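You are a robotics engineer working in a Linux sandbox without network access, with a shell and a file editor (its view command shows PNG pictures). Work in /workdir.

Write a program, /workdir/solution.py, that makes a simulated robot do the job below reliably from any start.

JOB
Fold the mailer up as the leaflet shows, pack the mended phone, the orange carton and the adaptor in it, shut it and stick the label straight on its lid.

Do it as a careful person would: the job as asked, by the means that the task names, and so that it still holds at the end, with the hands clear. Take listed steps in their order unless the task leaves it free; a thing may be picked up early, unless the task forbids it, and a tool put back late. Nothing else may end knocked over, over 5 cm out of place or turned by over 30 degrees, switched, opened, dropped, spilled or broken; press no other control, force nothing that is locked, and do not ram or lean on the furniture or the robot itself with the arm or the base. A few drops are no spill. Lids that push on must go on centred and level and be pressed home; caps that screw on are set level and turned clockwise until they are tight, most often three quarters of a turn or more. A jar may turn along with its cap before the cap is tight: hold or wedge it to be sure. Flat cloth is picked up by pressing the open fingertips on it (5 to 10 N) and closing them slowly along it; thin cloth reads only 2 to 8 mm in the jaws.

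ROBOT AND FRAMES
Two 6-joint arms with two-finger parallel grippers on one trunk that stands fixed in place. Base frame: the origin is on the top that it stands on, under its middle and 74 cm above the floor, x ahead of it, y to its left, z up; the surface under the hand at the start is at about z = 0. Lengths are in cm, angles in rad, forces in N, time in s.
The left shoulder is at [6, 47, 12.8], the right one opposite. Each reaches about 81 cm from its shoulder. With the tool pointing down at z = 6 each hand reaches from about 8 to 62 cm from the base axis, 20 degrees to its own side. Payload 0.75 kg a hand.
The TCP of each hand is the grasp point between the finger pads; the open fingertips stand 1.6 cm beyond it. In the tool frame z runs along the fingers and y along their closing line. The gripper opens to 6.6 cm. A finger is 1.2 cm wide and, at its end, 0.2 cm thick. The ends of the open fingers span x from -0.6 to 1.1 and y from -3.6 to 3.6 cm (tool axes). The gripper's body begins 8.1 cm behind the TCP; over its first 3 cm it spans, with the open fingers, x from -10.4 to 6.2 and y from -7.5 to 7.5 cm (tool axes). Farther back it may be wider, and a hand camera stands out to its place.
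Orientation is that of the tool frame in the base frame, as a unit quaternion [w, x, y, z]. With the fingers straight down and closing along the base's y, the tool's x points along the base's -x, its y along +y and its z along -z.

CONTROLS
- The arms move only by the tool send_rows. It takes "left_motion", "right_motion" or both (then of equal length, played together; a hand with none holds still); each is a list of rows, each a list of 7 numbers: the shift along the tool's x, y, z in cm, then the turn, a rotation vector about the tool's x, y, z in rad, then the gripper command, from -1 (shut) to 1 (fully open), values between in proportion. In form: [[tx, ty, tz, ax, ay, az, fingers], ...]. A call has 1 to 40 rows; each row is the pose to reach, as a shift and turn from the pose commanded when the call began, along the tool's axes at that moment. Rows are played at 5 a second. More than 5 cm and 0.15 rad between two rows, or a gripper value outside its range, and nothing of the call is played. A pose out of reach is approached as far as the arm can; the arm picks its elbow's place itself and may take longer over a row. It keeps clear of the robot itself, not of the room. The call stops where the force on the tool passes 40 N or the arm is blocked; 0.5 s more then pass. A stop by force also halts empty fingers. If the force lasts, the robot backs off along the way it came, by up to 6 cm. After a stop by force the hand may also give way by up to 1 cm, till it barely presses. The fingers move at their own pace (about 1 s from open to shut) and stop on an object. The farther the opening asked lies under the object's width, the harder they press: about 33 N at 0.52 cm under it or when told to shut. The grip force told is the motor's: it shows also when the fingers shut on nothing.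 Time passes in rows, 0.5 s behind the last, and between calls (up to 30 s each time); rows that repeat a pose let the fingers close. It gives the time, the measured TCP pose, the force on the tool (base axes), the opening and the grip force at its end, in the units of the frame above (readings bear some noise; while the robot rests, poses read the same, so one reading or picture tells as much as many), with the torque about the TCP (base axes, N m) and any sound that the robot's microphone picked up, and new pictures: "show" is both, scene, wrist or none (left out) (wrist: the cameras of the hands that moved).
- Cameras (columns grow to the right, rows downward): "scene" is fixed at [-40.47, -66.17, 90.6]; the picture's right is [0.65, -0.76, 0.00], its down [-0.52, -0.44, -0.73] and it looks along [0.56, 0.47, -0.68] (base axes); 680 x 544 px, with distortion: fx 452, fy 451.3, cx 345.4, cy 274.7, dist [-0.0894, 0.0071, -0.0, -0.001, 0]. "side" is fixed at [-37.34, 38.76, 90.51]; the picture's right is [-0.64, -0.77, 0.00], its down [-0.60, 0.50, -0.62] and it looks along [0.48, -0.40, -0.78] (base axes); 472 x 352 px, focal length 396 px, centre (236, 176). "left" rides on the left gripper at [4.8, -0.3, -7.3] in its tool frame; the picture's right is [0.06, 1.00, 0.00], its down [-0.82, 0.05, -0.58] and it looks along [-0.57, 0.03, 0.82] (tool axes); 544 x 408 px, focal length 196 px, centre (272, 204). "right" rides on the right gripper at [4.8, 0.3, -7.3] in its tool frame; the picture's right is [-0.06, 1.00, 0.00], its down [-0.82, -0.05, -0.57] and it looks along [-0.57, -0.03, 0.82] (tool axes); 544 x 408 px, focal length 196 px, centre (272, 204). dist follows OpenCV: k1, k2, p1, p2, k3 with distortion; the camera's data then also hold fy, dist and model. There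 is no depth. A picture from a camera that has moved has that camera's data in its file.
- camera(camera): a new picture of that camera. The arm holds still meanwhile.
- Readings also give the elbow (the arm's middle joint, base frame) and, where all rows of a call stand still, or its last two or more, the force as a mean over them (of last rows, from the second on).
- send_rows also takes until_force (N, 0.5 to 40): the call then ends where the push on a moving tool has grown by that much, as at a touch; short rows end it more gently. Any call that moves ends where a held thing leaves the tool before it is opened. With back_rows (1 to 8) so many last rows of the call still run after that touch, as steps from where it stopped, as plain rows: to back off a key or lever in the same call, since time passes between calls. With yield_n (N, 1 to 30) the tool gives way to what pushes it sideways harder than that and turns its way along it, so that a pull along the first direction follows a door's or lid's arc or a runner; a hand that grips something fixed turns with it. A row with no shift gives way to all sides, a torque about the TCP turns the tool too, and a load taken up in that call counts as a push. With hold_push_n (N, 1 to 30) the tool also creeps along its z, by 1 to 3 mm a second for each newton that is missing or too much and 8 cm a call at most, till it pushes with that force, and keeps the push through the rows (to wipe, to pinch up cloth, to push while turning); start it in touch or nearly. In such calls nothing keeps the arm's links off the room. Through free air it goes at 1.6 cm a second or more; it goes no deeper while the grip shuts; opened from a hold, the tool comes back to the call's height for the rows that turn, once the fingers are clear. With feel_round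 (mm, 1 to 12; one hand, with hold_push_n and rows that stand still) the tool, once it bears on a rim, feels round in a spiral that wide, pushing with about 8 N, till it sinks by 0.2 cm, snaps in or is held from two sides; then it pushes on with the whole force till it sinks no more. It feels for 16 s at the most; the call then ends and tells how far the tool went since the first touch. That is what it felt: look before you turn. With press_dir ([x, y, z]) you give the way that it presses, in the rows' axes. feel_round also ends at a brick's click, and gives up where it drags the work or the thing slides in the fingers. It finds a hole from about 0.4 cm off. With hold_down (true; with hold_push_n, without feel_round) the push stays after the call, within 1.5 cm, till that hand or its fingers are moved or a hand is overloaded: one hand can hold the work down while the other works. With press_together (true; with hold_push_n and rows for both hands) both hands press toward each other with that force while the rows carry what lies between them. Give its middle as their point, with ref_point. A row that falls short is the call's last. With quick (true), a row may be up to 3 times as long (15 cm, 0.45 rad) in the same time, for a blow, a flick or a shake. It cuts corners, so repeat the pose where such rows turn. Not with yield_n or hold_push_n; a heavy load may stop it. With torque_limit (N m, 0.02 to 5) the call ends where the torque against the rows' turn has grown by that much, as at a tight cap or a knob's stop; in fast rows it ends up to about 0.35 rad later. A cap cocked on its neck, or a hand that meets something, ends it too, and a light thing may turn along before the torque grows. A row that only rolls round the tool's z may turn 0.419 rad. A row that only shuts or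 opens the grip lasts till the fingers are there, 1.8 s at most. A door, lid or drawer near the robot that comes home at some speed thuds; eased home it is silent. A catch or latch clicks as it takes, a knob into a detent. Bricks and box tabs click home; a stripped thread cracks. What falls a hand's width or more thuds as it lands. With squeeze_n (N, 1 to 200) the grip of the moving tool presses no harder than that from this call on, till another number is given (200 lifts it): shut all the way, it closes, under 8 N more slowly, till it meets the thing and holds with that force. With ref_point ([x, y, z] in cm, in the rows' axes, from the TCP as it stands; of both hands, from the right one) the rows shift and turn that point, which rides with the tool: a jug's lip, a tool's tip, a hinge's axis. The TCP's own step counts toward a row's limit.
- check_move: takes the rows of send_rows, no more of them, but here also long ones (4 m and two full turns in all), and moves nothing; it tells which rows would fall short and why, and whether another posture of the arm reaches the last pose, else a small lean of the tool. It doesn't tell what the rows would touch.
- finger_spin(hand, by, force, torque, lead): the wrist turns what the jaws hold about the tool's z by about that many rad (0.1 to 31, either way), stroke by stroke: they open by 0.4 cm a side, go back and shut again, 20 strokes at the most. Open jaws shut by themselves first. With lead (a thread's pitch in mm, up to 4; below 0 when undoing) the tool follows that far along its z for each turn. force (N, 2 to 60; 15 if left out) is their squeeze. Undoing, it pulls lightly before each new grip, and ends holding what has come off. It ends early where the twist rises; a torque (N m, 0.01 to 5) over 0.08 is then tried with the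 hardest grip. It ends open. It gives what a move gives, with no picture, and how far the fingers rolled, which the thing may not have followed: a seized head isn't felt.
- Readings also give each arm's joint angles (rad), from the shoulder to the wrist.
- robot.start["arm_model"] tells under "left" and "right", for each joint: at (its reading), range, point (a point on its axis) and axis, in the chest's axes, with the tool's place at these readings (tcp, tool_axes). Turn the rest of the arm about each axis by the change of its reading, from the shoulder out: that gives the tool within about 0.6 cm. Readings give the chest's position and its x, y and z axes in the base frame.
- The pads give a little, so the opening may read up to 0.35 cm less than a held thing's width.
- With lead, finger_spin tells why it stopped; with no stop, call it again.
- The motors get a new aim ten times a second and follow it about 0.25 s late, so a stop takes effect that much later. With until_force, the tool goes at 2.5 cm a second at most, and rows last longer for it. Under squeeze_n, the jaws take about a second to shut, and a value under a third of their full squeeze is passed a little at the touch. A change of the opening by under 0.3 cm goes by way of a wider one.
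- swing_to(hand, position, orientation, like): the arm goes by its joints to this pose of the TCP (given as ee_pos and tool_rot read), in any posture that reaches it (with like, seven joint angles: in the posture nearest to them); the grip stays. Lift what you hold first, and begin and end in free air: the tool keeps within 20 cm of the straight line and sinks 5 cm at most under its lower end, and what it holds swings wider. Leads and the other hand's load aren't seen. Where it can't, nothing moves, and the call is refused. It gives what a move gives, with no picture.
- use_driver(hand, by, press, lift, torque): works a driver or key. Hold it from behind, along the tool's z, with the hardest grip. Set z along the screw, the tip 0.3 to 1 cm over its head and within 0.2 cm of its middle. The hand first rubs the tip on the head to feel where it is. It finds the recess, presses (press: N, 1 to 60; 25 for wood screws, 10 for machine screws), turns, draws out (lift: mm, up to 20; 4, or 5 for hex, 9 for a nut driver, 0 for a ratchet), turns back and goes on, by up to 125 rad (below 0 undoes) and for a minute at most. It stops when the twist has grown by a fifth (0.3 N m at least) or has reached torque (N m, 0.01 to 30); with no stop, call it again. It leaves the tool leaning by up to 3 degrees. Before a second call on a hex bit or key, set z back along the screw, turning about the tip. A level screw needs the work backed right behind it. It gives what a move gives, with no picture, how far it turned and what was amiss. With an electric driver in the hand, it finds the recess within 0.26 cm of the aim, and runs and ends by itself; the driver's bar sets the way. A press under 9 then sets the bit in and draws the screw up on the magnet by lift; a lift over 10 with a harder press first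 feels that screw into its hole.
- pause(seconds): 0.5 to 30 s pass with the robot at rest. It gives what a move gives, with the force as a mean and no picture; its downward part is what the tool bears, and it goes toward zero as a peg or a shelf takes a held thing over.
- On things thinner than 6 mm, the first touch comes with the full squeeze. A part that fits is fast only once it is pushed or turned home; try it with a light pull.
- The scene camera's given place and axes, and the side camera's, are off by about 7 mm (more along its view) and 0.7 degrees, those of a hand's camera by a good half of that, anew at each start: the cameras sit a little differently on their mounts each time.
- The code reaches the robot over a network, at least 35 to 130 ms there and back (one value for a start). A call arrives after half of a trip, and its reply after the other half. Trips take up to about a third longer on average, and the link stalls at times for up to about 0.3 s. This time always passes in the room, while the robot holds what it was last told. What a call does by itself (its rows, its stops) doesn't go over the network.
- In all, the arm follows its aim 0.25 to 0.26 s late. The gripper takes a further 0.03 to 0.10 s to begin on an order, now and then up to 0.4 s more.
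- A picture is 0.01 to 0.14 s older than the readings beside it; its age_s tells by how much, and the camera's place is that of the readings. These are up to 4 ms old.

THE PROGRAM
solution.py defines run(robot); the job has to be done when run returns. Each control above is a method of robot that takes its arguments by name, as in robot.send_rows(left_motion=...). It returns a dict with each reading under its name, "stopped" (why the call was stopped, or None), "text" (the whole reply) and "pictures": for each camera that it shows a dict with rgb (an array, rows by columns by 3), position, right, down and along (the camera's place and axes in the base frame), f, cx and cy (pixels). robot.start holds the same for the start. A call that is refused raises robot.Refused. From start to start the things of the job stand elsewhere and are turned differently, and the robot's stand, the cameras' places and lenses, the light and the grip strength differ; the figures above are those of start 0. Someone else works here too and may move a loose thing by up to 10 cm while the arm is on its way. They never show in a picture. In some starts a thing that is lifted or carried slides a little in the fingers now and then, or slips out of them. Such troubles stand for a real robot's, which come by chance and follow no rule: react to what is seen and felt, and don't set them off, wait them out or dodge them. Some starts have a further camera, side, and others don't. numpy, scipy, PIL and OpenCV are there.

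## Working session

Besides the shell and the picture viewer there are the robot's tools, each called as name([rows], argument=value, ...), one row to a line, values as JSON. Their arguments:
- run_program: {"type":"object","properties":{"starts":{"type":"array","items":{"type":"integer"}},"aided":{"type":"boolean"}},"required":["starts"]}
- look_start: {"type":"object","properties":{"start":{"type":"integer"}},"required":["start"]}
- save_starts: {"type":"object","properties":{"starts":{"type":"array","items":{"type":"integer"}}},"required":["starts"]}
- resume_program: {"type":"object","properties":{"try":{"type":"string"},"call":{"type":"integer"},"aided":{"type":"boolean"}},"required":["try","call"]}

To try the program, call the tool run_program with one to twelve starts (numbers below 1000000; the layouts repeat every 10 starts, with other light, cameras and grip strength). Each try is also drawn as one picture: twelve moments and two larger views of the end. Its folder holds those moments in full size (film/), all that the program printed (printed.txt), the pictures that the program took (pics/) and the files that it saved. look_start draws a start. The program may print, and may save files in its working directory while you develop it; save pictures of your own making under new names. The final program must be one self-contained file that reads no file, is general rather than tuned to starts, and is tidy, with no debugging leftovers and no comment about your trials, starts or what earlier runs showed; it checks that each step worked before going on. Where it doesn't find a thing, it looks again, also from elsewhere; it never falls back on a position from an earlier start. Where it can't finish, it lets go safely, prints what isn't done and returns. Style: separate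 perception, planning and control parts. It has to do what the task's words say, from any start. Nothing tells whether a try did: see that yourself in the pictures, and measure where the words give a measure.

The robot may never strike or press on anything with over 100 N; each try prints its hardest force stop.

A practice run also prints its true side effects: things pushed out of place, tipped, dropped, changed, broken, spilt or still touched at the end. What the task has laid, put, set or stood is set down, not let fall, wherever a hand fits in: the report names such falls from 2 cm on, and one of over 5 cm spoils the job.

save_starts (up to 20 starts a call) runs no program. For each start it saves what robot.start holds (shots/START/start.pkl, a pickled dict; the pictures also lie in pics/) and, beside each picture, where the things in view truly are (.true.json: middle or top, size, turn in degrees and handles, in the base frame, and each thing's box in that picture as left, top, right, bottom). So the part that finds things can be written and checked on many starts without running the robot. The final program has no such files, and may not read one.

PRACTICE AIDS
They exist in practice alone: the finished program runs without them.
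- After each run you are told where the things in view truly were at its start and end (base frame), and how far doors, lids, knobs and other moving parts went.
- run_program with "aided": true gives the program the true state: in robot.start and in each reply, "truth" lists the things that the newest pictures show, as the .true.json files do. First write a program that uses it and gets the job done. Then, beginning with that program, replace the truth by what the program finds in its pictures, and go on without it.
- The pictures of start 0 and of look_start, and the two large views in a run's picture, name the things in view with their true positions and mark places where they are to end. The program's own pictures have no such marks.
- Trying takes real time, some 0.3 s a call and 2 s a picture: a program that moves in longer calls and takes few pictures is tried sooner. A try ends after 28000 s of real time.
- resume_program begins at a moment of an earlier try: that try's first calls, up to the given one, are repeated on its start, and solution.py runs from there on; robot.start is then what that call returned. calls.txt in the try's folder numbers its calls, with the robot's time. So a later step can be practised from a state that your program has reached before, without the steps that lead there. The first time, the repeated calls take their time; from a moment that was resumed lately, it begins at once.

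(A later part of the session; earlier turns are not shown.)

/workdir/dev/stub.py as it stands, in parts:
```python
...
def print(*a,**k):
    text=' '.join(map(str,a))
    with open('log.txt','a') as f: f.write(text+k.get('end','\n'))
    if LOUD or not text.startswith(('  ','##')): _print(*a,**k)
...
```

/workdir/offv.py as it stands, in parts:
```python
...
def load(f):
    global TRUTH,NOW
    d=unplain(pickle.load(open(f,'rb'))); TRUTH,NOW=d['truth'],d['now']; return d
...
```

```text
truly, parts that move: mailer back wall turns from 90 (shut) to 0 (open) degrees: 0 at the start, 0 to 138 on the way, 91.1 at the end; mailer lid turns from 90 (shut) to 0 (open) degrees: 0 at the start, -12.2 to 91.2 on the way, 91.1 at the end; mailer left back ear turns from 90 (shut) to 0 (open) degrees: 0 at the start, -6.1 to 165.7 on the way, 89.7 at the end; mailer left lid wing turns from 90 (shut) to 0 (open) degrees: 0 at the start, -0.1 to 172 on the way, 95.2 at the end; mailer right back ear turns from 90 (shut) to 0 (open) degrees: 0 at the start, -101.2 to 167.9 on the way, 89.6 at the end; mailer left outer wall turns from 90 (shut) to 0 (open) degrees: 0 at the start, 0 to 90.4 on the way, 89.7 at the end; mailer right lid wing turns from 90 (shut) to 0 (open) degrees: 0 at the start, 0 to 172 on the way, 89.9 at the end; mailer tuck flap turns from 90 (shut) to 0 (open) degrees: 0 at the start, -0.2 to 107.4 on the way, 88.4 at the end
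END call 565
mended phone [3.9 1.1 1.1] 0 0 [0.3, 1.9]; orange carton [-1.8  4.   1.1] 0 0 [0.3, 1.9]; adaptor [-1.3 -5.1  1.4] 0 0 [0.3, 2.4]; label [ 0.4 -0.   7.2] -90 2 [7.0, 7.4];

start 229: the program ran to its end; ended at 800 s after 579 calls; force stops 0; side effects: none; picture: runs/127_start229/film.png
truly, at the start (base frame, cm): mailer middle [24.7, -4.0, 0.2], turned -118.0 degrees; mended phone middle [6.5, 25.7, 0.8], turned -79.0 degrees; mailer inside top [25.0, -4.2, 0.3], turned -118.0 degrees; orange carton middle [30.3, 26.9, 0.8], turned -83.0 degrees; adaptor middle [19.7, 19.6, 1.1], turned -99.0 degrees; label middle [26.3, -40.2, 7.5], turned -63.0 degrees; mailer left inner wall middle [34.8, 15.1, 0.2], turned to 0.0 degrees (shut 90.0, open 0.0); mailer left wall top middle [33.0, 11.8, 0.2], turned to 0.0 degrees (shut 90.0, open 0.0); mailer left outer wall middle [31.2, 8.3, 0.2], turned to 0.0 degrees (shut 90.0, open 0.0); mailer back wall middle [33.3, -8.5, 0.2], turned to -0.0 degrees (shut 90.0, open 0.0); mailer lid middle [41.7, -13.0, 0.2], turned to -0.0 degrees (shut 90.0, open 0.0); mailer left back ear middle [39.1, 2.8, 0.2], turned to 0.0 degrees (shut 90.0, open 0.0); mailer right back ear middle [27.2, -19.7, 0.2], turned to 0.0 degrees (shut 90.0, open 0.0); mailer right lid wing middle [36.2, -23.5, 0.2], turned to 0.0 degrees (shut 90.0, open 0.0); mailer left front ear middle [22.2, 11.8, 0.2], turned to -0.0 degrees (shut 90.0, open 0.0); mailer right outer wall middle [18.2, -16.2, 0.2], turned to 0.0 degrees (shut 90.0, open 0.0)
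truly, at the end (base frame, cm): mailer middle [28.0, 2.4, 0.2], turned -90.0 degrees; label middle [28.3, 2.5, 7.2], turned -90.0 degrees; label feeder middle [29.7, -38.5, 3.8], turned -63.0 degrees; mailer left wall top middle [28.0, 12.4, 7.3], turned to 82.9 degrees (shut 90.0, open 0.0); mailer left outer wall middle [28.0, 12.7, 3.7], turned to 89.6 degrees (shut 90.0, open 0.0); mailer left front ear middle [24.3, 12.4, 3.9], turned to 89.8 degrees (shut 90.0, open 0.0); mailer left lid wing middle [28.3, 11.3, 4.4], turned to 95.3 degrees (shut 90.0, open 0.0); mailer left inner wall middle [28.0, 12.0, 3.8], turned to 96.5 degrees (shut 90.0, open 0.0); mailer right wall top middle [28.0, -7.6, 7.3], turned to 81.8 degrees (shut 90.0, open 0.0); mailer right outer wall middle [28.0, -8.0, 3.7], turned to 89.7 degrees (shut 90.0, open 0.0); mailer right front ear middle [24.3, -7.6, 3.9], turned to 89.8 degrees (shut 90.0, open 0.0); mailer right inner wall middle [28.0, -7.2, 3.9], turned to 97.6 degrees (shut 90.0, open 0.0); mailer lid middle [28.2, 2.4, 7.0], turned to 92.2 degrees (shut 90.0, open 0.0); leaflet middle [49.6, -49.1, 13.3], turned -88.0 degrees; mailer tuck flap middle [22.2, 2.4, 3.6], turned to 87.2 degrees (shut 90.0, open 0.0); mailer front wall middle [21.5, 2.4, 3.7], turned to 83.8 degrees (shut 90.0, open 0.0)
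truly, parts that move: mailer left inner wall turns from 90 (shut) to 0 (open) degrees: 0 at the start, 0 to 110.3 on the way, 96.5 at the end; mailer left wall top turns from 90 (shut) to 0 (open) degrees: 0 at the start, -0.1 to 91.7 on the way, 82.9 at the end; mailer left outer wall turns from 90 (shut) to 0 (open) degrees: 0 at the start, 0 to 90.4 on the way, 89.6 at the end; mailer back wall turns from 90 (shut) to 0 (open) degrees: -0 at the start, -0 to 137.9 on the way, 90 at the end; mailer lid turns from 90 (shut) to 0 (open) degrees: -0 at the start, -12.6 to 92.4 on the way, 92.2 at the end; mailer left back ear turns from 90 (shut) to 0 (open) degrees: 0 at the start, -6 to 167.3 on the way, 89.7 at the end; mailer right back ear turns from 90 (shut) to 0 (open) degrees: 0 at the start, -101.7 to 166.7 on the way, 89.5 at the end; mailer right lid wing turns from 90 (shut) to 0 (open) degrees: 0 at the start, 0 to 172 on the way, 91.5 at the end
END call 573
mended phone [3.7 1.2 1.1] 0 0 [0.3, 1.9]; orange carton [-1.8  4.   1.1] 0 0 [0.3, 1.9]; adaptor [-1.5 -5.   1.4] 0 0 [0.3, 2.4]; label [0.4 0.2 7.2] -90 2 [7.0, 7.4];
```

```bash
cd /workdir; cat off.py; cat /tmp/p3.py; sed -n 1,60p src/10_model.py | grep -nE "^[A-Z_]+ ?=|^[A-Z_, ]+ = "; grep -nE "^(ITEMS|LABEL|FEEDER|OVERHANG|FULL|TIP|HALF|CARD)" src/*.py; python3 - <<'EOF'
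import json,glob,pickle
for s in range(10):
    T={}
    for f in glob.glob(f'/workdir/shots/{s}/pics/*.true.json')+glob.glob(f'/workdir/shots/{s}/*.true.json'):
        d=json.load(open(f))
        for t in (d if isinstance(d,list) else d.get('things',[])): T[t['name']]=t
    st=pickle.load(open(f'/workdir/shots/{s}/start.pkl','rb'))
    print(s,[ (n,T[n].get('centre'),T[n].get('yaw')) for n in T if n in('leaflet','brown tape roll')], st['left_ee_pos'],st['right_ee_pos'],st['chest position'], st['arm_model']['left']['joints'][0]['point'] if 'joints' in st['arm_model']['left'] else '')
print([n for n in T if not n.startswith('mailer')], T.get('leaflet'))
EOF
```

```text
import glob,pickle,json,time
exec(''.join(open(f).read() for f in sorted(glob.glob('/workdir/src/[0-5]*.py'))))
np.set_printoptions(precision=2, suppress=True, linewidth=200)
START=pickle.load(open('/workdir/shots/2/start.pkl','rb'))
HH={n:Hand(START,n) for n in HANDS}
INAMES={'mended phone':'phone','orange carton':'carton','adaptor':'adaptor'}
def truth_of(s):
    T={}
    for k in (s%10,s%10+10):
        for f in glob.glob(f'/workdir/shots/{k}/pics/*.true.json'):
            for t in json.load(open(f))['things']: T.setdefault(t['name'],t)
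    return T
def layout(s):
    T=truth_of(s); m=T['mailer']; l=T['label']; F=flat_pose(*l['centre'][:2],l['yaw']+90)
    return flat_pose(*m['centre'][:2],m['yaw']+90),{v:Block.standing(*T[k]['centre'][:2],T[k]['yaw']+90,ITEMS[v]) for k,v in INAMES.items()},F
def gp(room,balls,n=3,but=('table',)):
    g=room.gaps(balls); return ' '.join(f'{k} {g[k]:.1f}' for k in sorted((k for k in g if k not in but),key=g.get)[:n])
exec(open('/workdir/off.py').read())
ph=work_phases()
for s in range(10):
    P,items,F=layout(s); mid=F@vec(FEEDER_BEHIND_LABEL-OVERHANG/2,0,0)
    room=Room({'feeder':Block.standing(*mid[:2],F.yaw,FEEDER+(OVERHANG,0,0))}); t=time.time(); msg=''
    for n,p in ph.items():
        pl=choose_place(HH,p,room); B=swept_balls(pl,*p[1:])
        jm=min(joint_margin(HH[h].chain,posture(HH[h].model,pl@w[0])) for h in p[2] for w in p[2][h])
        msg+=f' | {pl.p[:2]} {pl.yaw:.0f} {gp(room,B,2)} jm {jm:.2f}'
    leans=[next((l for l in (0,10,20) if within_reach(h,P@h.moves.in_notch(0,5,l)[0],0,room)),30) for h in HH.values()]
    print(s,msg,leans,f'{time.time()-t:.1f}s')
8:CARD = 0.3
9:HALF_DEPTH, HALF_WIDTH, WALL = 6.15, 10.3, 7.1
10:LID_LENGTH, LID_HALF_WIDTH = 11.95, 9.2
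11:SIDES = {"L": 1, "R": -1}
45:PANELS = _make_panels()
46:OUTLINES = {name: np.array([(u, v, CARD / 2) for u, v in panel[3]]) for name, panel in PANELS.items()}
src/10_model.py:8:CARD = 0.3
src/10_model.py:9:HALF_DEPTH, HALF_WIDTH, WALL = 6.15, 10.3, 7.1
src/10_model.py:98:ITEMS = {"phone": vec(11.4, 4.8, 1.6), "carton": vec(6.6, 4.6, 1.6), "adaptor": vec(4.6, 3.8, 2.1)}
src/10_model.py:99:LABEL = vec(9.0, 6.0, 0.0)
src/10_model.py:100:FEEDER = vec(12.0, 12.0, 7.5)
src/10_model.py:101:FEEDER_BEHIND_LABEL, OVERHANG, LABEL_DROOP = 3.8, 2.4, 7
src/10_model.py:130:TIP = Pose((0.23, 0, 1.65))
src/10_model.py:131:FULL_OPENING = 6.6
src/20_vision.py:6:CARD_OVER_TABLE = 0.36  # in log(green / red)
0 [] [36.59, 20.0, 20.93] [33.65, -10.65, 20.86] [-0.0, 0.01, 12.81] 
1 [] [33.99, 9.43, 20.87] [29.96, -18.7, 26.99] [-0.02, 0.01, 12.78] 
2 [] [29.38, 19.72, 28.8] [33.18, -11.9, 23.77] [-0.0, -0.01, 12.8] 
3 [] [31.49, 15.94, 23.3] [33.4, -11.06, 20.86] [-0.0, -0.0, 12.8] 
4 [('brown tape roll', [54.5, 40.0, 2.4], -90.0)] [41.8, 27.06, 20.9] [34.19, -8.76, 20.85] [-0.01, -0.01, 12.8] 
5 [] [33.06, 25.5, 24.63] [34.26, -8.5, 20.84] [0.0, 0.0, 12.79] 
6 [] [28.89, 20.46, 29.59] [28.81, -2.04, 22.88] [-0.01, 0.02, 12.8] 
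7 [] [32.59, 13.39, 20.89] [32.97, -12.61, 25.83] [0.01, 0.03, 12.78] 
8 [] [33.56, 10.7, 20.91] [29.46, -19.49, 30.37] [0.0, 0.0, 12.81] 
9 [] [32.06, 14.76, 27.08] [34.63, -6.53, 20.79] [-0.0, 0.0, 12.81] 
['mended phone', 'orange carton', 'adaptor', 'label'] None
```

```bash
cd /workdir && ls && wc -l src/*.py && cat mkfinal.sh && cat mkj.sh
```

```text
an1.py
an2.py
an3.py
an4.py
an5.py
an6.py
an7.py
an8.py
dev
edit.py
final_v1.py
geo.py
lay.py
mk.sh
mkfinal.sh
mkj.sh
mont.py
off.py
offv.py
pics
rect0.py
runs
shots
show.py
show_truth.py
solution.py
src
src_old
start0
t1.py
   117 src/00_head.py
   228 src/10_model.py
   284 src/20_vision.py
   225 src/25_track.py
   155 src/27_things.py
   151 src/30_planning.py
   370 src/35_moves.py
   202 src/40_control.py
   748 src/50_job.py
  2480 total
#!/bin/sh
cd /workdir; cat src/[0-5]*.py | grep -v DEBUG > solution.py; python3 -m pyflakes solution.py; python3 -c "exec(open('solution.py').read())"
#!/bin/sh
# usage: ./mkj.sh 'python statements'   (development build)
cd /workdir; cat src/[0-5]*.py dev/stub.py > solution.py; printf '%s\n' "$1" >> solution.py; python3 -m pyflakes solution.py 2>/dev/null; python3 -c "exec(open('solution.py').read())"
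```

```bash
cd /workdir && cat src/00_head.py src/10_model.py src/20_vision.py
```

```text
"""Fold a roll-end mailer, pack three things in it, shut it and label it.

The file has six parts: geometry, models, perception, planning, control and the job.
Lengths are in cm, forces in N, panel angles in degrees, joint angles in rad.
"""
import re
from contextlib import suppress
from functools import cached_property, partial
from itertools import product

import cv2
import numpy as np
from scipy.ndimage import map_coordinates
from scipy.optimize import least_squares
from scipy.spatial.distance import cdist
from scipy.spatial.transform import Rotation


class Failed(Exception):
    """A step could not be done."""


# =============================================================================
# Geometry
# =============================================================================

EX, EY, EZ = np.eye(3)


def vec(*values):
    return np.array(values, float)


def unit(v):
    v = np.asarray(v, float)
    return v / np.linalg.norm(v)


def expm(rotvec):
    """Rotation matrix of a rotation vector."""
    angle = np.sqrt(rotvec @ rotvec)
    if angle < 1e-12:
        return np.eye(3)
    x, y, z = rotvec / angle
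    k = np.array([[0, -z, y], [z, 0, -x], [-y, x, 0]])
    return np.eye(3) + np.sin(angle) * k + (1 - np.cos(angle)) * k @ k


def logm(matrix):
    """Rotation vector of a rotation matrix."""
    return Rotation.from_matrix(matrix).as_rotvec()


def turn(axis, degrees):
    return expm(unit(axis) * np.radians(degrees))


def sind(degrees):
    return np.sin(np.radians(degrees))


def cosd(degrees):
    return np.cos(np.radians(degrees))


def heading(v):
    return np.degrees(np.arctan2(v[1], v[0]))


def wrap(degrees, period=360.0):
    return (degrees + period / 2) % period - period / 2


class Pose:
    """A rigid transform: rotation R, then shift p."""

    def __init__(self, p=(0, 0, 0), R=np.eye(3)):
        self.p, self.R = np.array(p, float), np.array(R, float)

    def __matmul__(self, other):
        if isinstance(other, Pose):
            return Pose(self.p + self.R @ other.p, self.R @ other.R)
        return np.asarray(other, float) @ self.R.T + self.p

    def inv(self):
        return Pose(-self.R.T @ self.p, self.R.T)

    def shifted(self, shift):
        return Pose(self.p + shift, self.R)

    def nudged(self, delta):
        """Shifted by delta[:3] and turned about its own origin by delta[3:]."""
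        return Pose(self.p + delta[:3], expm(delta[3:]) @ self.R)

    def minus(self, other):
        """The nudge that takes the other pose to this one."""
        return np.r_[self.p - other.p, logm(self.R @ other.R.T)]

    @property
    def yaw(self):
        return heading(self.R[:, 0])


def flat_pose(x, y, yaw, z=0.0):
    return Pose((x, y, z), turn(EZ, yaw))


def hinge(point, axis, degrees):
    """The transform that turns about a line."""
    rot = turn(axis, degrees)
    return Pose(point - rot @ np.asarray(point, float), rot)


def jacobian(function, x, step=1e-5):
    value = function(x)
    return value, np.array([(function(x + d) - value) / step for d in np.eye(len(x)) * step]).T


# =============================================================================
# Models: the mailer, the gripper and the arms
# =============================================================================

# The mailer's frame has its origin under the middle of the base, x (u) towards
# the lid, y (v) to the left and z up.
CARD = 0.3
HALF_DEPTH, HALF_WIDTH, WALL = 6.15, 10.3, 7.1
LID_LENGTH, LID_HALF_WIDTH = 11.95, 9.2
SIDES = {"L": 1, "R": -1}


def _make_panels():
    """name: (parent, point on the crease, its axis, outline in the flat blank).

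    The base's own angle tips the whole mailer up about the base's back edge.
    """
    panels = {
        "base": (None, (6.15, 0), (0, 1), [(-6.15, -10.3), (6.15, -10.3), (6.15, 10.3), (-6.15, 10.3)]),
        "front": ("base", (-6.15, 0), (0, 1),
                  [(-6.15, -10), (-6.15, 10), (-13.25, 10), (-13.25, 1.1), (-12.5, 0.8),
                   (-12.15, 0), (-12.5, -0.8), (-13.25, -1.1), (-13.25, -10)]),
        "back": ("base", (6.15, 0), (0, -1), [(6.15, -10), (13.25, -10), (13.25, 10), (6.15, 10)]),
        "lid": ("back", (13.25, 0), (0, -1), [(13.25, -9.2), (25.2, -9.2), (25.2, 9.2), (13.25, 9.2)]),
        "tuck": ("lid", (25.2, 0), (0, -1),
                 [(25.2, -8.8), (29.9, -8.8), (31.25, -8.2), (31.8, -6.8), (31.8, 6.8),
                  (31.25, 8.2), (29.9, 8.8), (25.2, 8.8)]),
    }
    ear = [(6.5, 10), (13.0, 10), (12.85, 13.2), (11.45, 15.7), (6.9, 15.7), (6.5, 15.2)]
    wing = [(13.6, 9.2), (24.5, 9.2), (22.4, 15.4), (18.6, 15.4), (16.6, 14.2), (15.1, 12.75), (14.1, 11.2)]
    for side, s in SIDES.items():
        def add(name, parent, crease, outline, su=1):
            mirrored = [(su * u, s * v) for u, v in outline][::s * su]
            panels[name + side] = (parent, (0, s * crease), (s, 0), mirrored)
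        add("outer", "base", 10.3, [(-6.27, 10.3), (6.27, 10.3), (6.27, 17.4), (-6.27, 17.4)])
        add("top", "outer" + side, 17.4, [(-5.85, 17.4), (5.85, 17.4), (5.85, 18.1), (-5.85, 18.1)])
        add("inner", "top" + side, 18.1, [(-5.85, 18.1), (5.85, 18.1), (5.55, 24.95), (-5.55, 24.95)])
        add("frontear", "front", 10.0, ear, -1)
        add("backear", "back", 10.0, ear)
        add("wing", "lid", 9.2, wing)
    return panels


PANELS = _make_panels()
OUTLINES = {name: np.array([(u, v, CARD / 2) for u, v in panel[3]]) for name, panel in PANELS.items()}


def panel_poses(angles):
    """For each panel the transform from the flat blank to its folded place."""
    poses = {}
    for name, (parent, point, axis, _) in PANELS.items():
        poses[name] = poses[parent] if parent else Pose()
        if angles.get(name):
            poses[name] = poses[name] @ hinge(vec(*point, CARD / 2), vec(*axis, 0), angles[name])
    return poses


def _edge_samples():
    """Points along all panels' outlines, with the edge's direction, its outside and its panel's number."""
    rows = []
    for k, outline in enumerate(OUTLINES.values()):
        for a, b in zip(outline, np.roll(outline, -1, 0)):
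            count = round(np.linalg.norm(b - a) / 0.6)
            rows += [(a + (b - a) * (i + 0.5) / count, unit(b - a), k) for i in range(count)]
    points, along, owner = (np.array(column) for column in zip(*rows))
    return points, along, np.cross(along, EZ), owner


EDGE_POINTS, EDGE_ALONG, EDGE_OUTWARD, EDGE_OWNER = _edge_samples()


def _distance_map(outline, cell=0.1, border=8):
    """The distance from a panel on a grid in its plane, the grid's first corner and its cell."""
    corner = outline[:, :2].min(0) - border
    outside = np.ones(((outline[:, :2].max(0) + border - corner) / cell).astype(int)[::-1], np.uint8)
    cv2.fillPoly(outside, [((outline[:, :2] - corner) / cell).round().astype(np.int32)], 0)
    return cv2.distanceTransform(outside, cv2.DIST_L2, 5) * cell, corner, cell


DISTANCE_MAPS = {name: _distance_map(outline) for name, outline in OUTLINES.items()}


def beside_panel(name, points):
    """How far points of the flat blank's frame lie beside a panel, seen from above."""
    distances, corner, cell = DISTANCE_MAPS[name]
    index = np.clip((points[..., :2] - corner) / cell + 0.5, 0, vec(*distances.shape[::-1]) - 1).astype(int)
    return distances[index[..., 1], index[..., 0]]


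def folded_edges(angles):
    """The panels' edge points in the mailer's frame."""
    poses = panel_poses(angles).values()
    return np.vstack([pose @ EDGE_POINTS[EDGE_OWNER == k] for k, pose in enumerate(poses)])


# Length, width and height of the things to pack (the adaptor without its pins), of the label and of its feeder.
ITEMS = {"phone": vec(11.4, 4.8, 1.6), "carton": vec(6.6, 4.6, 1.6), "adaptor": vec(4.6, 3.8, 2.1)}
LABEL = vec(9.0, 6.0, 0.0)
FEEDER = vec(12.0, 12.0, 7.5)
FEEDER_BEHIND_LABEL, OVERHANG, LABEL_DROOP = 3.8, 2.4, 7


class Block:
    """A box, by the pose of its middle and its size."""

    def __init__(self, pose, size):
        self.pose, self.size = pose, vec(*size)

    @staticmethod
    def standing(x, y, yaw, size):
        return Block(flat_pose(x, y, yaw, size[2] / 2), size)

    def corners(self):
        return self.pose @ (np.array(list(product((-0.5, 0.5), repeat=3))) * self.size)

    def distances(self, points):
        beyond = np.abs(self.pose.inv() @ points) - self.size / 2
        return np.linalg.norm(np.maximum(beyond, 0), axis=-1) + np.minimum(beyond.max(-1), 0)

    def balls(self):
        """Balls that fill a flat block."""
        radius = self.size[2] / 2 + 0.2
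        x, y = (np.linspace(radius - 0.2 - side / 2, side / 2 - radius + 0.2, int(side / 2) + 1) for side in self.size[:2])
        centres = self.pose @ np.array([(a, b, 0) for a in x for b in y])
        return np.c_[centres, np.full(len(centres), radius)]


# Poses of a hand are those of its tip: the point between the fingers' ends.
TIP = Pose((0.23, 0, 1.65))
FULL_OPENING = 6.6
FINGER_HALF_WIDTH, FINGER_END = 0.5, 0.23


def tool_axes(along, camera_side):
    """Tool axes with the fingers along one direction and the camera towards another."""
    z = unit(along)
    x = unit(camera_side - z * (z @ camera_side))
    return np.column_stack([x, np.cross(z, x), z])


DOWN = tool_axes(-EZ, -EX)
JOINTS = [0, 1, 3, 4, 5, 6]
JOINT_STIFFNESS = vec(8000, 26500, 22700, 1000, 3700, 1040)  # N cm / rad


class Chain:
    """An arm's nominal kinematics, as its motors read it."""

    def __init__(self, start, hand):
        model, chest = start["arm_model"][hand], vec(*start["chest position"])
        self.home = np.array(model["at"])[JOINTS]
        self.limits = np.array(model["range"])[JOINTS]
        self.points = np.array(model["point"])[JOINTS] + chest
        self.axes = np.array([unit(a) for a in np.array(model["axis"])[JOINTS]])
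        self.tcp = Pose(chest + model["tcp"], Rotation.from_matrix(np.array(model["tool_axes"]).T).as_matrix())

    def links(self, q):
        """The TCP's pose, and a point and the axis of each joint."""
        rot, shift, points, axes = np.eye(3), np.zeros(3), [], []
        for point, axis, angle in zip(self.points, self.axes, q - self.home):
            points.append(rot @ point + shift)
            axes.append(rot @ axis)
            step = expm(axis * angle)
            shift = shift + rot @ (point - step @ point)
            rot = rot @ step
        return Pose(shift, rot) @ self.tcp, np.array(points), np.array(axes)

    def forward(self, q):
        return self.links(q)[0]

    def inverse(self, goal, seed):
        q = np.array(seed, float)
        for _ in range(80):
            pose, points, axes = self.links(q)
            error = goal.minus(pose) * [1, 1, 1, 20, 20, 20]
            if np.abs(error).max() < 1e-3:
                break
            jac = np.vstack([np.cross(axes, pose.p - points).T, 20 * axes.T])
            step = np.linalg.solve(jac.T @ jac + 0.01 * np.eye(6), jac.T @ error)
            q += step * min(1.0, 0.3 / np.abs(step).max())
        return q

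    def sag_and_play(self, q):
        """Per joint: how far it hangs from its aim, and half the width of its dead band."""
        pose, points, axes = self.links(q)
        lever = np.einsum("ij,ij->i", axes, np.cross(pose @ vec(-1, 0, -11) - points, -EZ))
        sag = vec(0, 0.38 * lever[1], 9.7, 1.1 * lever[3], 0.4 * lever[4], 0)
        play = vec(1.8, 0.29 * abs(lever[1]), 9.0, 3.6, 4.2, 4.5)
        return sag / 1000, play / 1000

    def deflection(self, q, force, depth):
        """How far each joint's aim has to lead it for the hand to push with this force, so far behind its tip."""
        pose, points, axes = self.links(q)
        return np.cross(axes, pose @ (TIP.p - depth * EZ) - points) @ force / JOINT_STIFFNESS


class ArmModel:
    """Where an arm's tip and camera truly are at given motor readings.

    The 17 calibration values are the joints' offsets, a shift and tilt of the
    arm's foot, and the error of the camera's mount.
    """

    SPREAD = np.r_[[0.015] * 3, [0.04] * 3, [0.25] * 3, [0.005] * 2, [0.6, 0.6, 1.0], [0.006] * 3]

    def __init__(self, chain, mount):
        self.chain, self.nominal_mount = chain, mount
        self.values = np.zeros(17)

    def foot(self, values):
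        rot, point = expm(np.r_[values[9:11], 0]), self.chain.points[0]
        return Pose(point - rot @ point + values[6:9], rot)

    def tcp(self, q, values):
        return self.foot(values) @ self.chain.forward(q + values[:6])

    def tip(self, q):
        return self.tcp(q, self.values) @ TIP

    def camera(self, q, values=None):
        values = self.values if values is None else values
        return self.tcp(q, values) @ self.nominal_mount.nudged(values[11:])

    def joints_for(self, tip, seed):
        offsets = self.values[:6]
        return self.chain.inverse(self.foot(self.values).inv() @ tip @ TIP.inv(), seed + offsets) - offsets


# =============================================================================
# Perception
# =============================================================================

CARD_OVER_TABLE = 0.36  # in log(green / red)


def ramp(values, zero, one):
    return np.clip((values - zero) / (one - zero), 0, 1)


class View:
    """A picture with its lens, its camera's pose and a few colour measures."""

    def __init__(self, picture, name):
        self.name, self.rgb = name, picture["rgb"]
        self.joints = self.opening = None
        axes = np.array([picture["right"], picture["down"], picture["along"]], float).T
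        self.pose = Pose(picture["position"], Rotation.from_matrix(axes).as_matrix())
        self.focal = vec(picture["f"], picture.get("fy", picture["f"]))
        self.centre = vec(picture["cx"], picture["cy"]) - 0.5
        self.dist = None if picture.get("dist") is None else np.array(picture["dist"], float)
        smooth = cv2.GaussianBlur(self.rgb.astype(np.float32), (0, 0), 0.7) + 4
        self.red = smooth[..., 0]
        self.green = np.log(smooth[..., 1] / self.red)
        self.blue = np.log(smooth[..., 2] / self.red)

    @cached_property
    def not_red(self):
        """Near 0 on the red table and near 1 on all else, be it card, robot or thing."""
        return ramp(2 * self.green - self.blue, -0.32, 0.02)

    @cached_property
    def table(self):
        return (self.not_red < 0.45) & (self.red > 50)

    def over_table(self, measure, usual):
        return measure - (np.median(measure[self.table]) if self.table.sum() > 2000 else usual)

    @cached_property
    def bright(self):
        """log(red), more than the table's."""
        return self.over_table(np.log(self.red), 5.2)

    @cached_property
    def yellow(self):
        """log(green / blue), more than the table's."""
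        return self.over_table(self.green - self.blue, 0.18)

    @cached_property
    def white(self):
        """Near 1 on what is bright and has no colour, and on the print on it."""
        bright = self.over_table(self.blue + np.log(self.red), 4.5)
        white = ramp(bright, 0.15, 0.5) * ramp(self.yellow, 0.1, -0.04) * ramp(self.yellow, -0.45, -0.3) * self.not_red
        return cv2.morphologyEx(np.float32(white), cv2.MORPH_CLOSE, np.ones((9, 9) if self.name in HANDS else (3, 3)))

    @cached_property
    def grey(self):
        """Near 1 on what is white, even in the shade."""
        return ramp(self.yellow, 0.1, 0.02) * ramp(self.yellow, -0.25, -0.15) * ramp(self.bright, -0.7, -0.5) * self.not_red

    @cached_property
    def card(self):
        return (self.not_red > 0.6) & (self.yellow > 0.08) & (self.red > 55) & (self.bright > -0.87)

    def project(self, points, pose=None):
        pose = pose or self.pose
        local = (np.asarray(points, float) - pose.p) @ pose.R
        x = local[..., :2] / np.maximum(local[..., 2:], 0.3)
        if self.dist is not None:
            k1, k2, p1, p2, k3 = self.dist
            r2 = np.minimum((x * x).sum(-1, keepdims=True), 2.0)
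            x = (x * (1 + k1 * r2 + k2 * r2 ** 2 + k3 * r2 ** 3)
                 + 2 * x[..., :1] * x[..., 1:] * [p1, p2] + (r2 + 2 * x * x) * [p2, p1])
        return x * self.focal + self.centre

    def depth(self, points, pose=None):
        pose = pose or self.pose
        return (np.asarray(points, float) - pose.p) @ pose.R[:, 2]

    def normals(self, points, along, outward, pose=None):
        """Pixels of edge points, and the edges' outward normals in the picture."""
        pixels = self.project(points, pose)
        tangent = self.project(points + 0.05 * along, pose) - pixels
        tangent /= np.linalg.norm(tangent, axis=1, keepdims=True) + 1e-9
        normal = np.c_[tangent[:, 1], -tangent[:, 0]]
        side = ((self.project(points + 0.05 * outward, pose) - pixels) * normal).sum(1)
        return pixels, normal * np.sign(side)[:, None]


def sample(image, pixels, outside=np.nan):
    return map_coordinates(image, [pixels[..., 1], pixels[..., 0]], order=1, cval=outside)


def best_step(response, offsets):
    """For each row of edge responses: the strongest one's offset, and its strength."""
    rows = np.arange(len(response))
    liking = np.exp(-0.5 * (offsets / offsets[-1]) ** 2)
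    k = np.clip((response * liking).argmax(1), 1, len(offsets) - 2)
    a, b, c = response[rows, k - 1], response[rows, k], response[rows, k + 1]
    fraction = np.clip(0.5 * (a - c) / np.minimum(a - 2 * b + c, -1e-6), -1, 1)
    return offsets[k] + fraction * (offsets[1] - offsets[0]), b


def robust_fit(residuals, x, noise, prior_information, rounds=4):
    """Gauss-Newton with outliers played down and a zero-mean prior on x."""
    for _ in range(rounds):
        r, jac = jacobian(residuals, x)
        weight = 0.25 / noise ** 2 / (1 + (r / (2 * noise)) ** 2) ** 2
        information = jac.T @ (jac * weight[:, None])
        x = x - np.linalg.solve(information + prior_information, jac.T @ (weight * r) + prior_information @ x)
    return x, information, residuals(x)


# ---- the hand camera's mount, from the fingers that it sees ----

def finger_edges(opening):
    """Points on the fingers' outlines in the TCP frame, with the edges' directions and outsides."""
    rows = []
    for s in (1, -1):
        inner, outer = opening / 2 + 0.05, opening / 2 + FINGER_END
        rows += [((x, s * inner, 0), (1, 0, 0), (0, -s, 1)) for x in np.linspace(-0.25, 0.25, 5)]
        for start, along, outward, length in (((-0.5, s * inner, 0), (-0.306, s * 0.073, -1), (-1, -s, 0), 3.5),
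                                              ((0.5, s * outer, 0), (0.233, s * 0.343, -1), (1, s * 0.3, 0.5), 2.5)):
            rows += [(start + t * vec(*along), along, outward) for t in np.linspace(0.4, length, 10)]
    points, along, outward = (np.array(column, float) for column in zip(*rows))
    return TIP @ points, along, outward


def fit_mount(views, mount):
    """The mount's error, from pictures taken with the fingers open."""
    view = views[0]
    red = np.max([v.red for v in views], axis=0)
    points, along, outward = finger_edges(view.opening)
    prior = np.diag(ArmModel.SPREAD[11:] ** -2.0)
    best = None
    for lead in (0.0, 1.3, -1.3):
        x = np.r_[lead * mount.R[:, 2], 0, 0, 0]
        for reach, noise in ((30, 8), (24, 4), (12, 2), (6, 1), (3, 0.5), (3, 0.3)):
            pixels, normal = view.normals(points, along, outward, mount.nudged(x))
            offsets = np.arange(-reach - 1, reach + 1.1, 0.5)
            profile = sample(red, pixels[:, None] + normal[:, None] * offsets[:, None], 0)
            offset, strength = best_step(profile[:, 4:] - profile[:, :-4], offsets[2:-2])
            found, normal = pixels + normal * offset[:, None], normal * (strength > 20)[:, None]
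            x, _, r = robust_fit(lambda d: ((view.project(points, mount.nudged(d)) - found) * normal).sum(1),
                                 x, noise, prior)
        share = np.mean((np.abs(r) < 0.8) & (strength > 20))
        if best is None or share > best[1]:
            best = x, share
    return best


# ---- the flat blank ----

def top_view(view, centre, half, scale, z):
    """Pixels of the picture that show a square of the plane at height z."""
    ticks = np.arange(-half, half, 1 / scale)
    grid = np.stack(np.broadcast_arrays(centre[0] + ticks[None, :], centre[1] + ticks[:, None], z), -1)
    pixels = view.project(grid)
    pixels[view.depth(grid) < 2] = -10
    return pixels


def table_tone(green):
    """The table's log(green / red), from a mix of table and card pixels."""
    bins = np.arange(-1.0, 0.3, 0.02)
    counts = np.convolve(np.histogram(green, bins)[0], [1, 2, 3, 2, 1], "same").astype(float)
    gap = round(CARD_OVER_TABLE / 0.02)
    return bins[np.argmax(counts[:-gap] * (counts[gap:] + 0.01 * counts.max()))] + 0.01


def find_blank(views):
    """The flat blank's rough pose, by sliding its shape over the table; None if it fits nowhere."""
    centre, half, scale, size = vec(26, -4), 56, 2, 34
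    evidence = np.zeros((2 * half * scale,) * 2)
    for view in views:
        pixels = top_view(view, centre, half, scale, CARD)
        green, red = sample(view.green, pixels), sample(view.red, pixels, 0)
        lit = (red > 80) & np.isfinite(green)
        near = lit[(half - 28) * scale:(half + 28) * scale, (half - 28) * scale:(half + 28) * scale]
        if near.sum() < 2000:
            continue
        green = green - table_tone(green[(half - 28) * scale:(half + 28) * scale,
                                         (half - 28) * scale:(half + 28) * scale][near])
        evidence = evidence + lit * ((np.abs(green - CARD_OVER_TABLE) < 0.1) * 1.0 - (np.abs(green) < 0.15))
    best = None
    for yaw in np.arange(-180, 180, 3.0):
        shape = np.zeros((2 * size * scale + 1,) * 2, np.uint8)
        for outline in OUTLINES.values():
            corners = ((flat_pose(size, size, yaw) @ outline)[:, :2] * scale * 16).round().astype(np.int32)
            cv2.fillPoly(shape, [corners], 1, shift=4)
        template = 2.0 * shape - cv2.dilate(shape, np.ones((13, 13)))
        scores = cv2.matchTemplate(np.float32(evidence), np.float32(template), cv2.TM_CCORR)
        _, score, _, place = cv2.minMaxLoc(scores)
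        score /= np.abs(template).sum()
        if best is None or score > best[1]:
            best = flat_pose(*(centre - half + size + vec(*place) / scale), yaw), score
    DEBUG.append(best[1])
    return best[0] if best[1] > 0.5 else None


ON_RIM = np.all([beside_panel(name, EDGE_POINTS + 0.7 * EDGE_OUTWARD) > 0 for name in PANELS], axis=0)


def fit_camera_to_blank(view, guess, spread):
    """The camera's pose in the flat blank's frame, the information on it, and the edge points matched."""
    rim, along, outward = EDGE_POINTS[ON_RIM], EDGE_ALONG[ON_RIM], EDGE_OUTWARD[ON_RIM]
    prior = np.diag(np.repeat([spread, spread / 25], 3) ** -2.0)
    x = np.zeros(6)
    for reach, noise in ((36, 10), (24, 6), (16, 3), (8, 1.5), (5, 0.7), (3, 0.4)):
        if reach > 8 + 20 * spread:
            continue
        pose = guess.nudged(x)
        points = rim - np.outer(np.sign(((pose.p - rim) * outward).sum(1)), EZ) * CARD / 2
        pixels, normal = view.normals(points, along, outward, pose)
        offsets = np.arange(-reach - 3, reach + 3.1, 0.5)
        line = pixels[:, None] + normal[:, None] * offsets[:, None]
        green, red = sample(view.green, line), sample(view.red, line, 0)
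        drop = green[:, :-12] - green[:, 12:]
        plausible = (red[:, :-12] > 90) & (red[:, 12:] > 70) & (drop > 0.2) & (drop < 0.52)
        offset, strength = best_step(np.where(plausible, green[:, 4:-8] - green[:, 8:-4], 0), offsets[6:-6])
        good = (strength > 0.1) & (view.depth(points, pose) > 3)
        if good.sum() < 30:
            return guess, np.zeros((6, 6)), 0
        found = pixels + normal * offset[:, None]
        x, information, r = robust_fit(
            lambda d: ((view.project(points[good], guess.nudged(d)) - found[good]) * normal[good]).sum(1),
            x, noise, prior)
    return guess.nudged(x), information, int((np.abs(r) < 1).sum())


class Calibration:
    """Joint estimate of both arms' errors and of the blank's pose, from pictures of the blank."""

    def __init__(self, models, blank):
        self.models, self.blank = models, blank
        self.mounts, self.sightings, self.misfits = {}, [], []

    def add_hand(self, hand, views):
        """Takes in a hand camera's pictures. Tells whether they agree with the estimate."""
        model = self.models[hand]
        error, share = fit_mount(views, model.nominal_mount)
        if share > 0.6:
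            self.mounts[hand] = model.values[11:] = error
        for view in views:
            guess = self.blank.inv() @ model.camera(view.joints)
            pose, information, matched = fit_camera_to_blank(view, guess, 1.0 if self.sightings else 2.0)
            if matched >= 50:
                floor = np.diag(np.repeat([0.04, 0.0015], 3) ** 2)
                whitening = np.linalg.cholesky(np.linalg.inv(np.linalg.inv(information + 1e-3 * np.eye(6)) + floor)).T
                self.sightings.append((hand, view.joints, pose, whitening))
                self.misfits = self.solve()
        good = sum(sighting[0] == hand and misfit < 3 for sighting, misfit in zip(self.sightings, self.misfits))
        return share > 0.6 and good >= len(views) - 1

    def fixed_camera(self, view):
        """A fixed camera's corrected pose."""
        pose, _, _ = fit_camera_to_blank(view, self.blank.inv() @ view.pose, 0.7)
        return self.blank @ pose

    def solve(self):
        """Updates the models and the blank's pose; gives each sighting's misfit in standard deviations."""
        hands = list(self.models)

        def residuals(x):
            values = dict(zip(hands, x[3:].reshape(2, -1)))
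            to_blank = flat_pose(*x[:3]).inv()
            seen = [whitening @ (to_blank @ self.models[hand].camera(joints, values[hand])).minus(pose)
                    for hand, joints, pose, whitening in self.sightings]
            mounts = [(values[hand][11:] - error) / np.repeat([0.04, 0.004], 3) for hand, error in self.mounts.items()]
            return np.concatenate(seen + mounts)

        x = np.r_[self.blank.p[:2], self.blank.yaw, np.concatenate([m.values for m in self.models.values()])]
        prior = np.diag(np.r_[[1e-6] * 3, np.tile(ArmModel.SPREAD ** -2.0, 2)])
        for tolerance in (100, 30, 8, 3, 3):
            r, jac = jacobian(residuals, x)
            weight = 1 / (1 + (r / tolerance) ** 2)
            x = x - np.linalg.solve(jac.T @ (jac * weight[:, None]) + prior, jac.T @ (weight * r) + prior @ x)
        self.blank = flat_pose(*x[:3])
        for hand, values in zip(hands, x[3:].reshape(2, -1)):
            self.models[hand].values = values.copy()
        return np.sqrt((r[:6 * len(self.sightings)].reshape(-1, 6) ** 2).mean(1))
```

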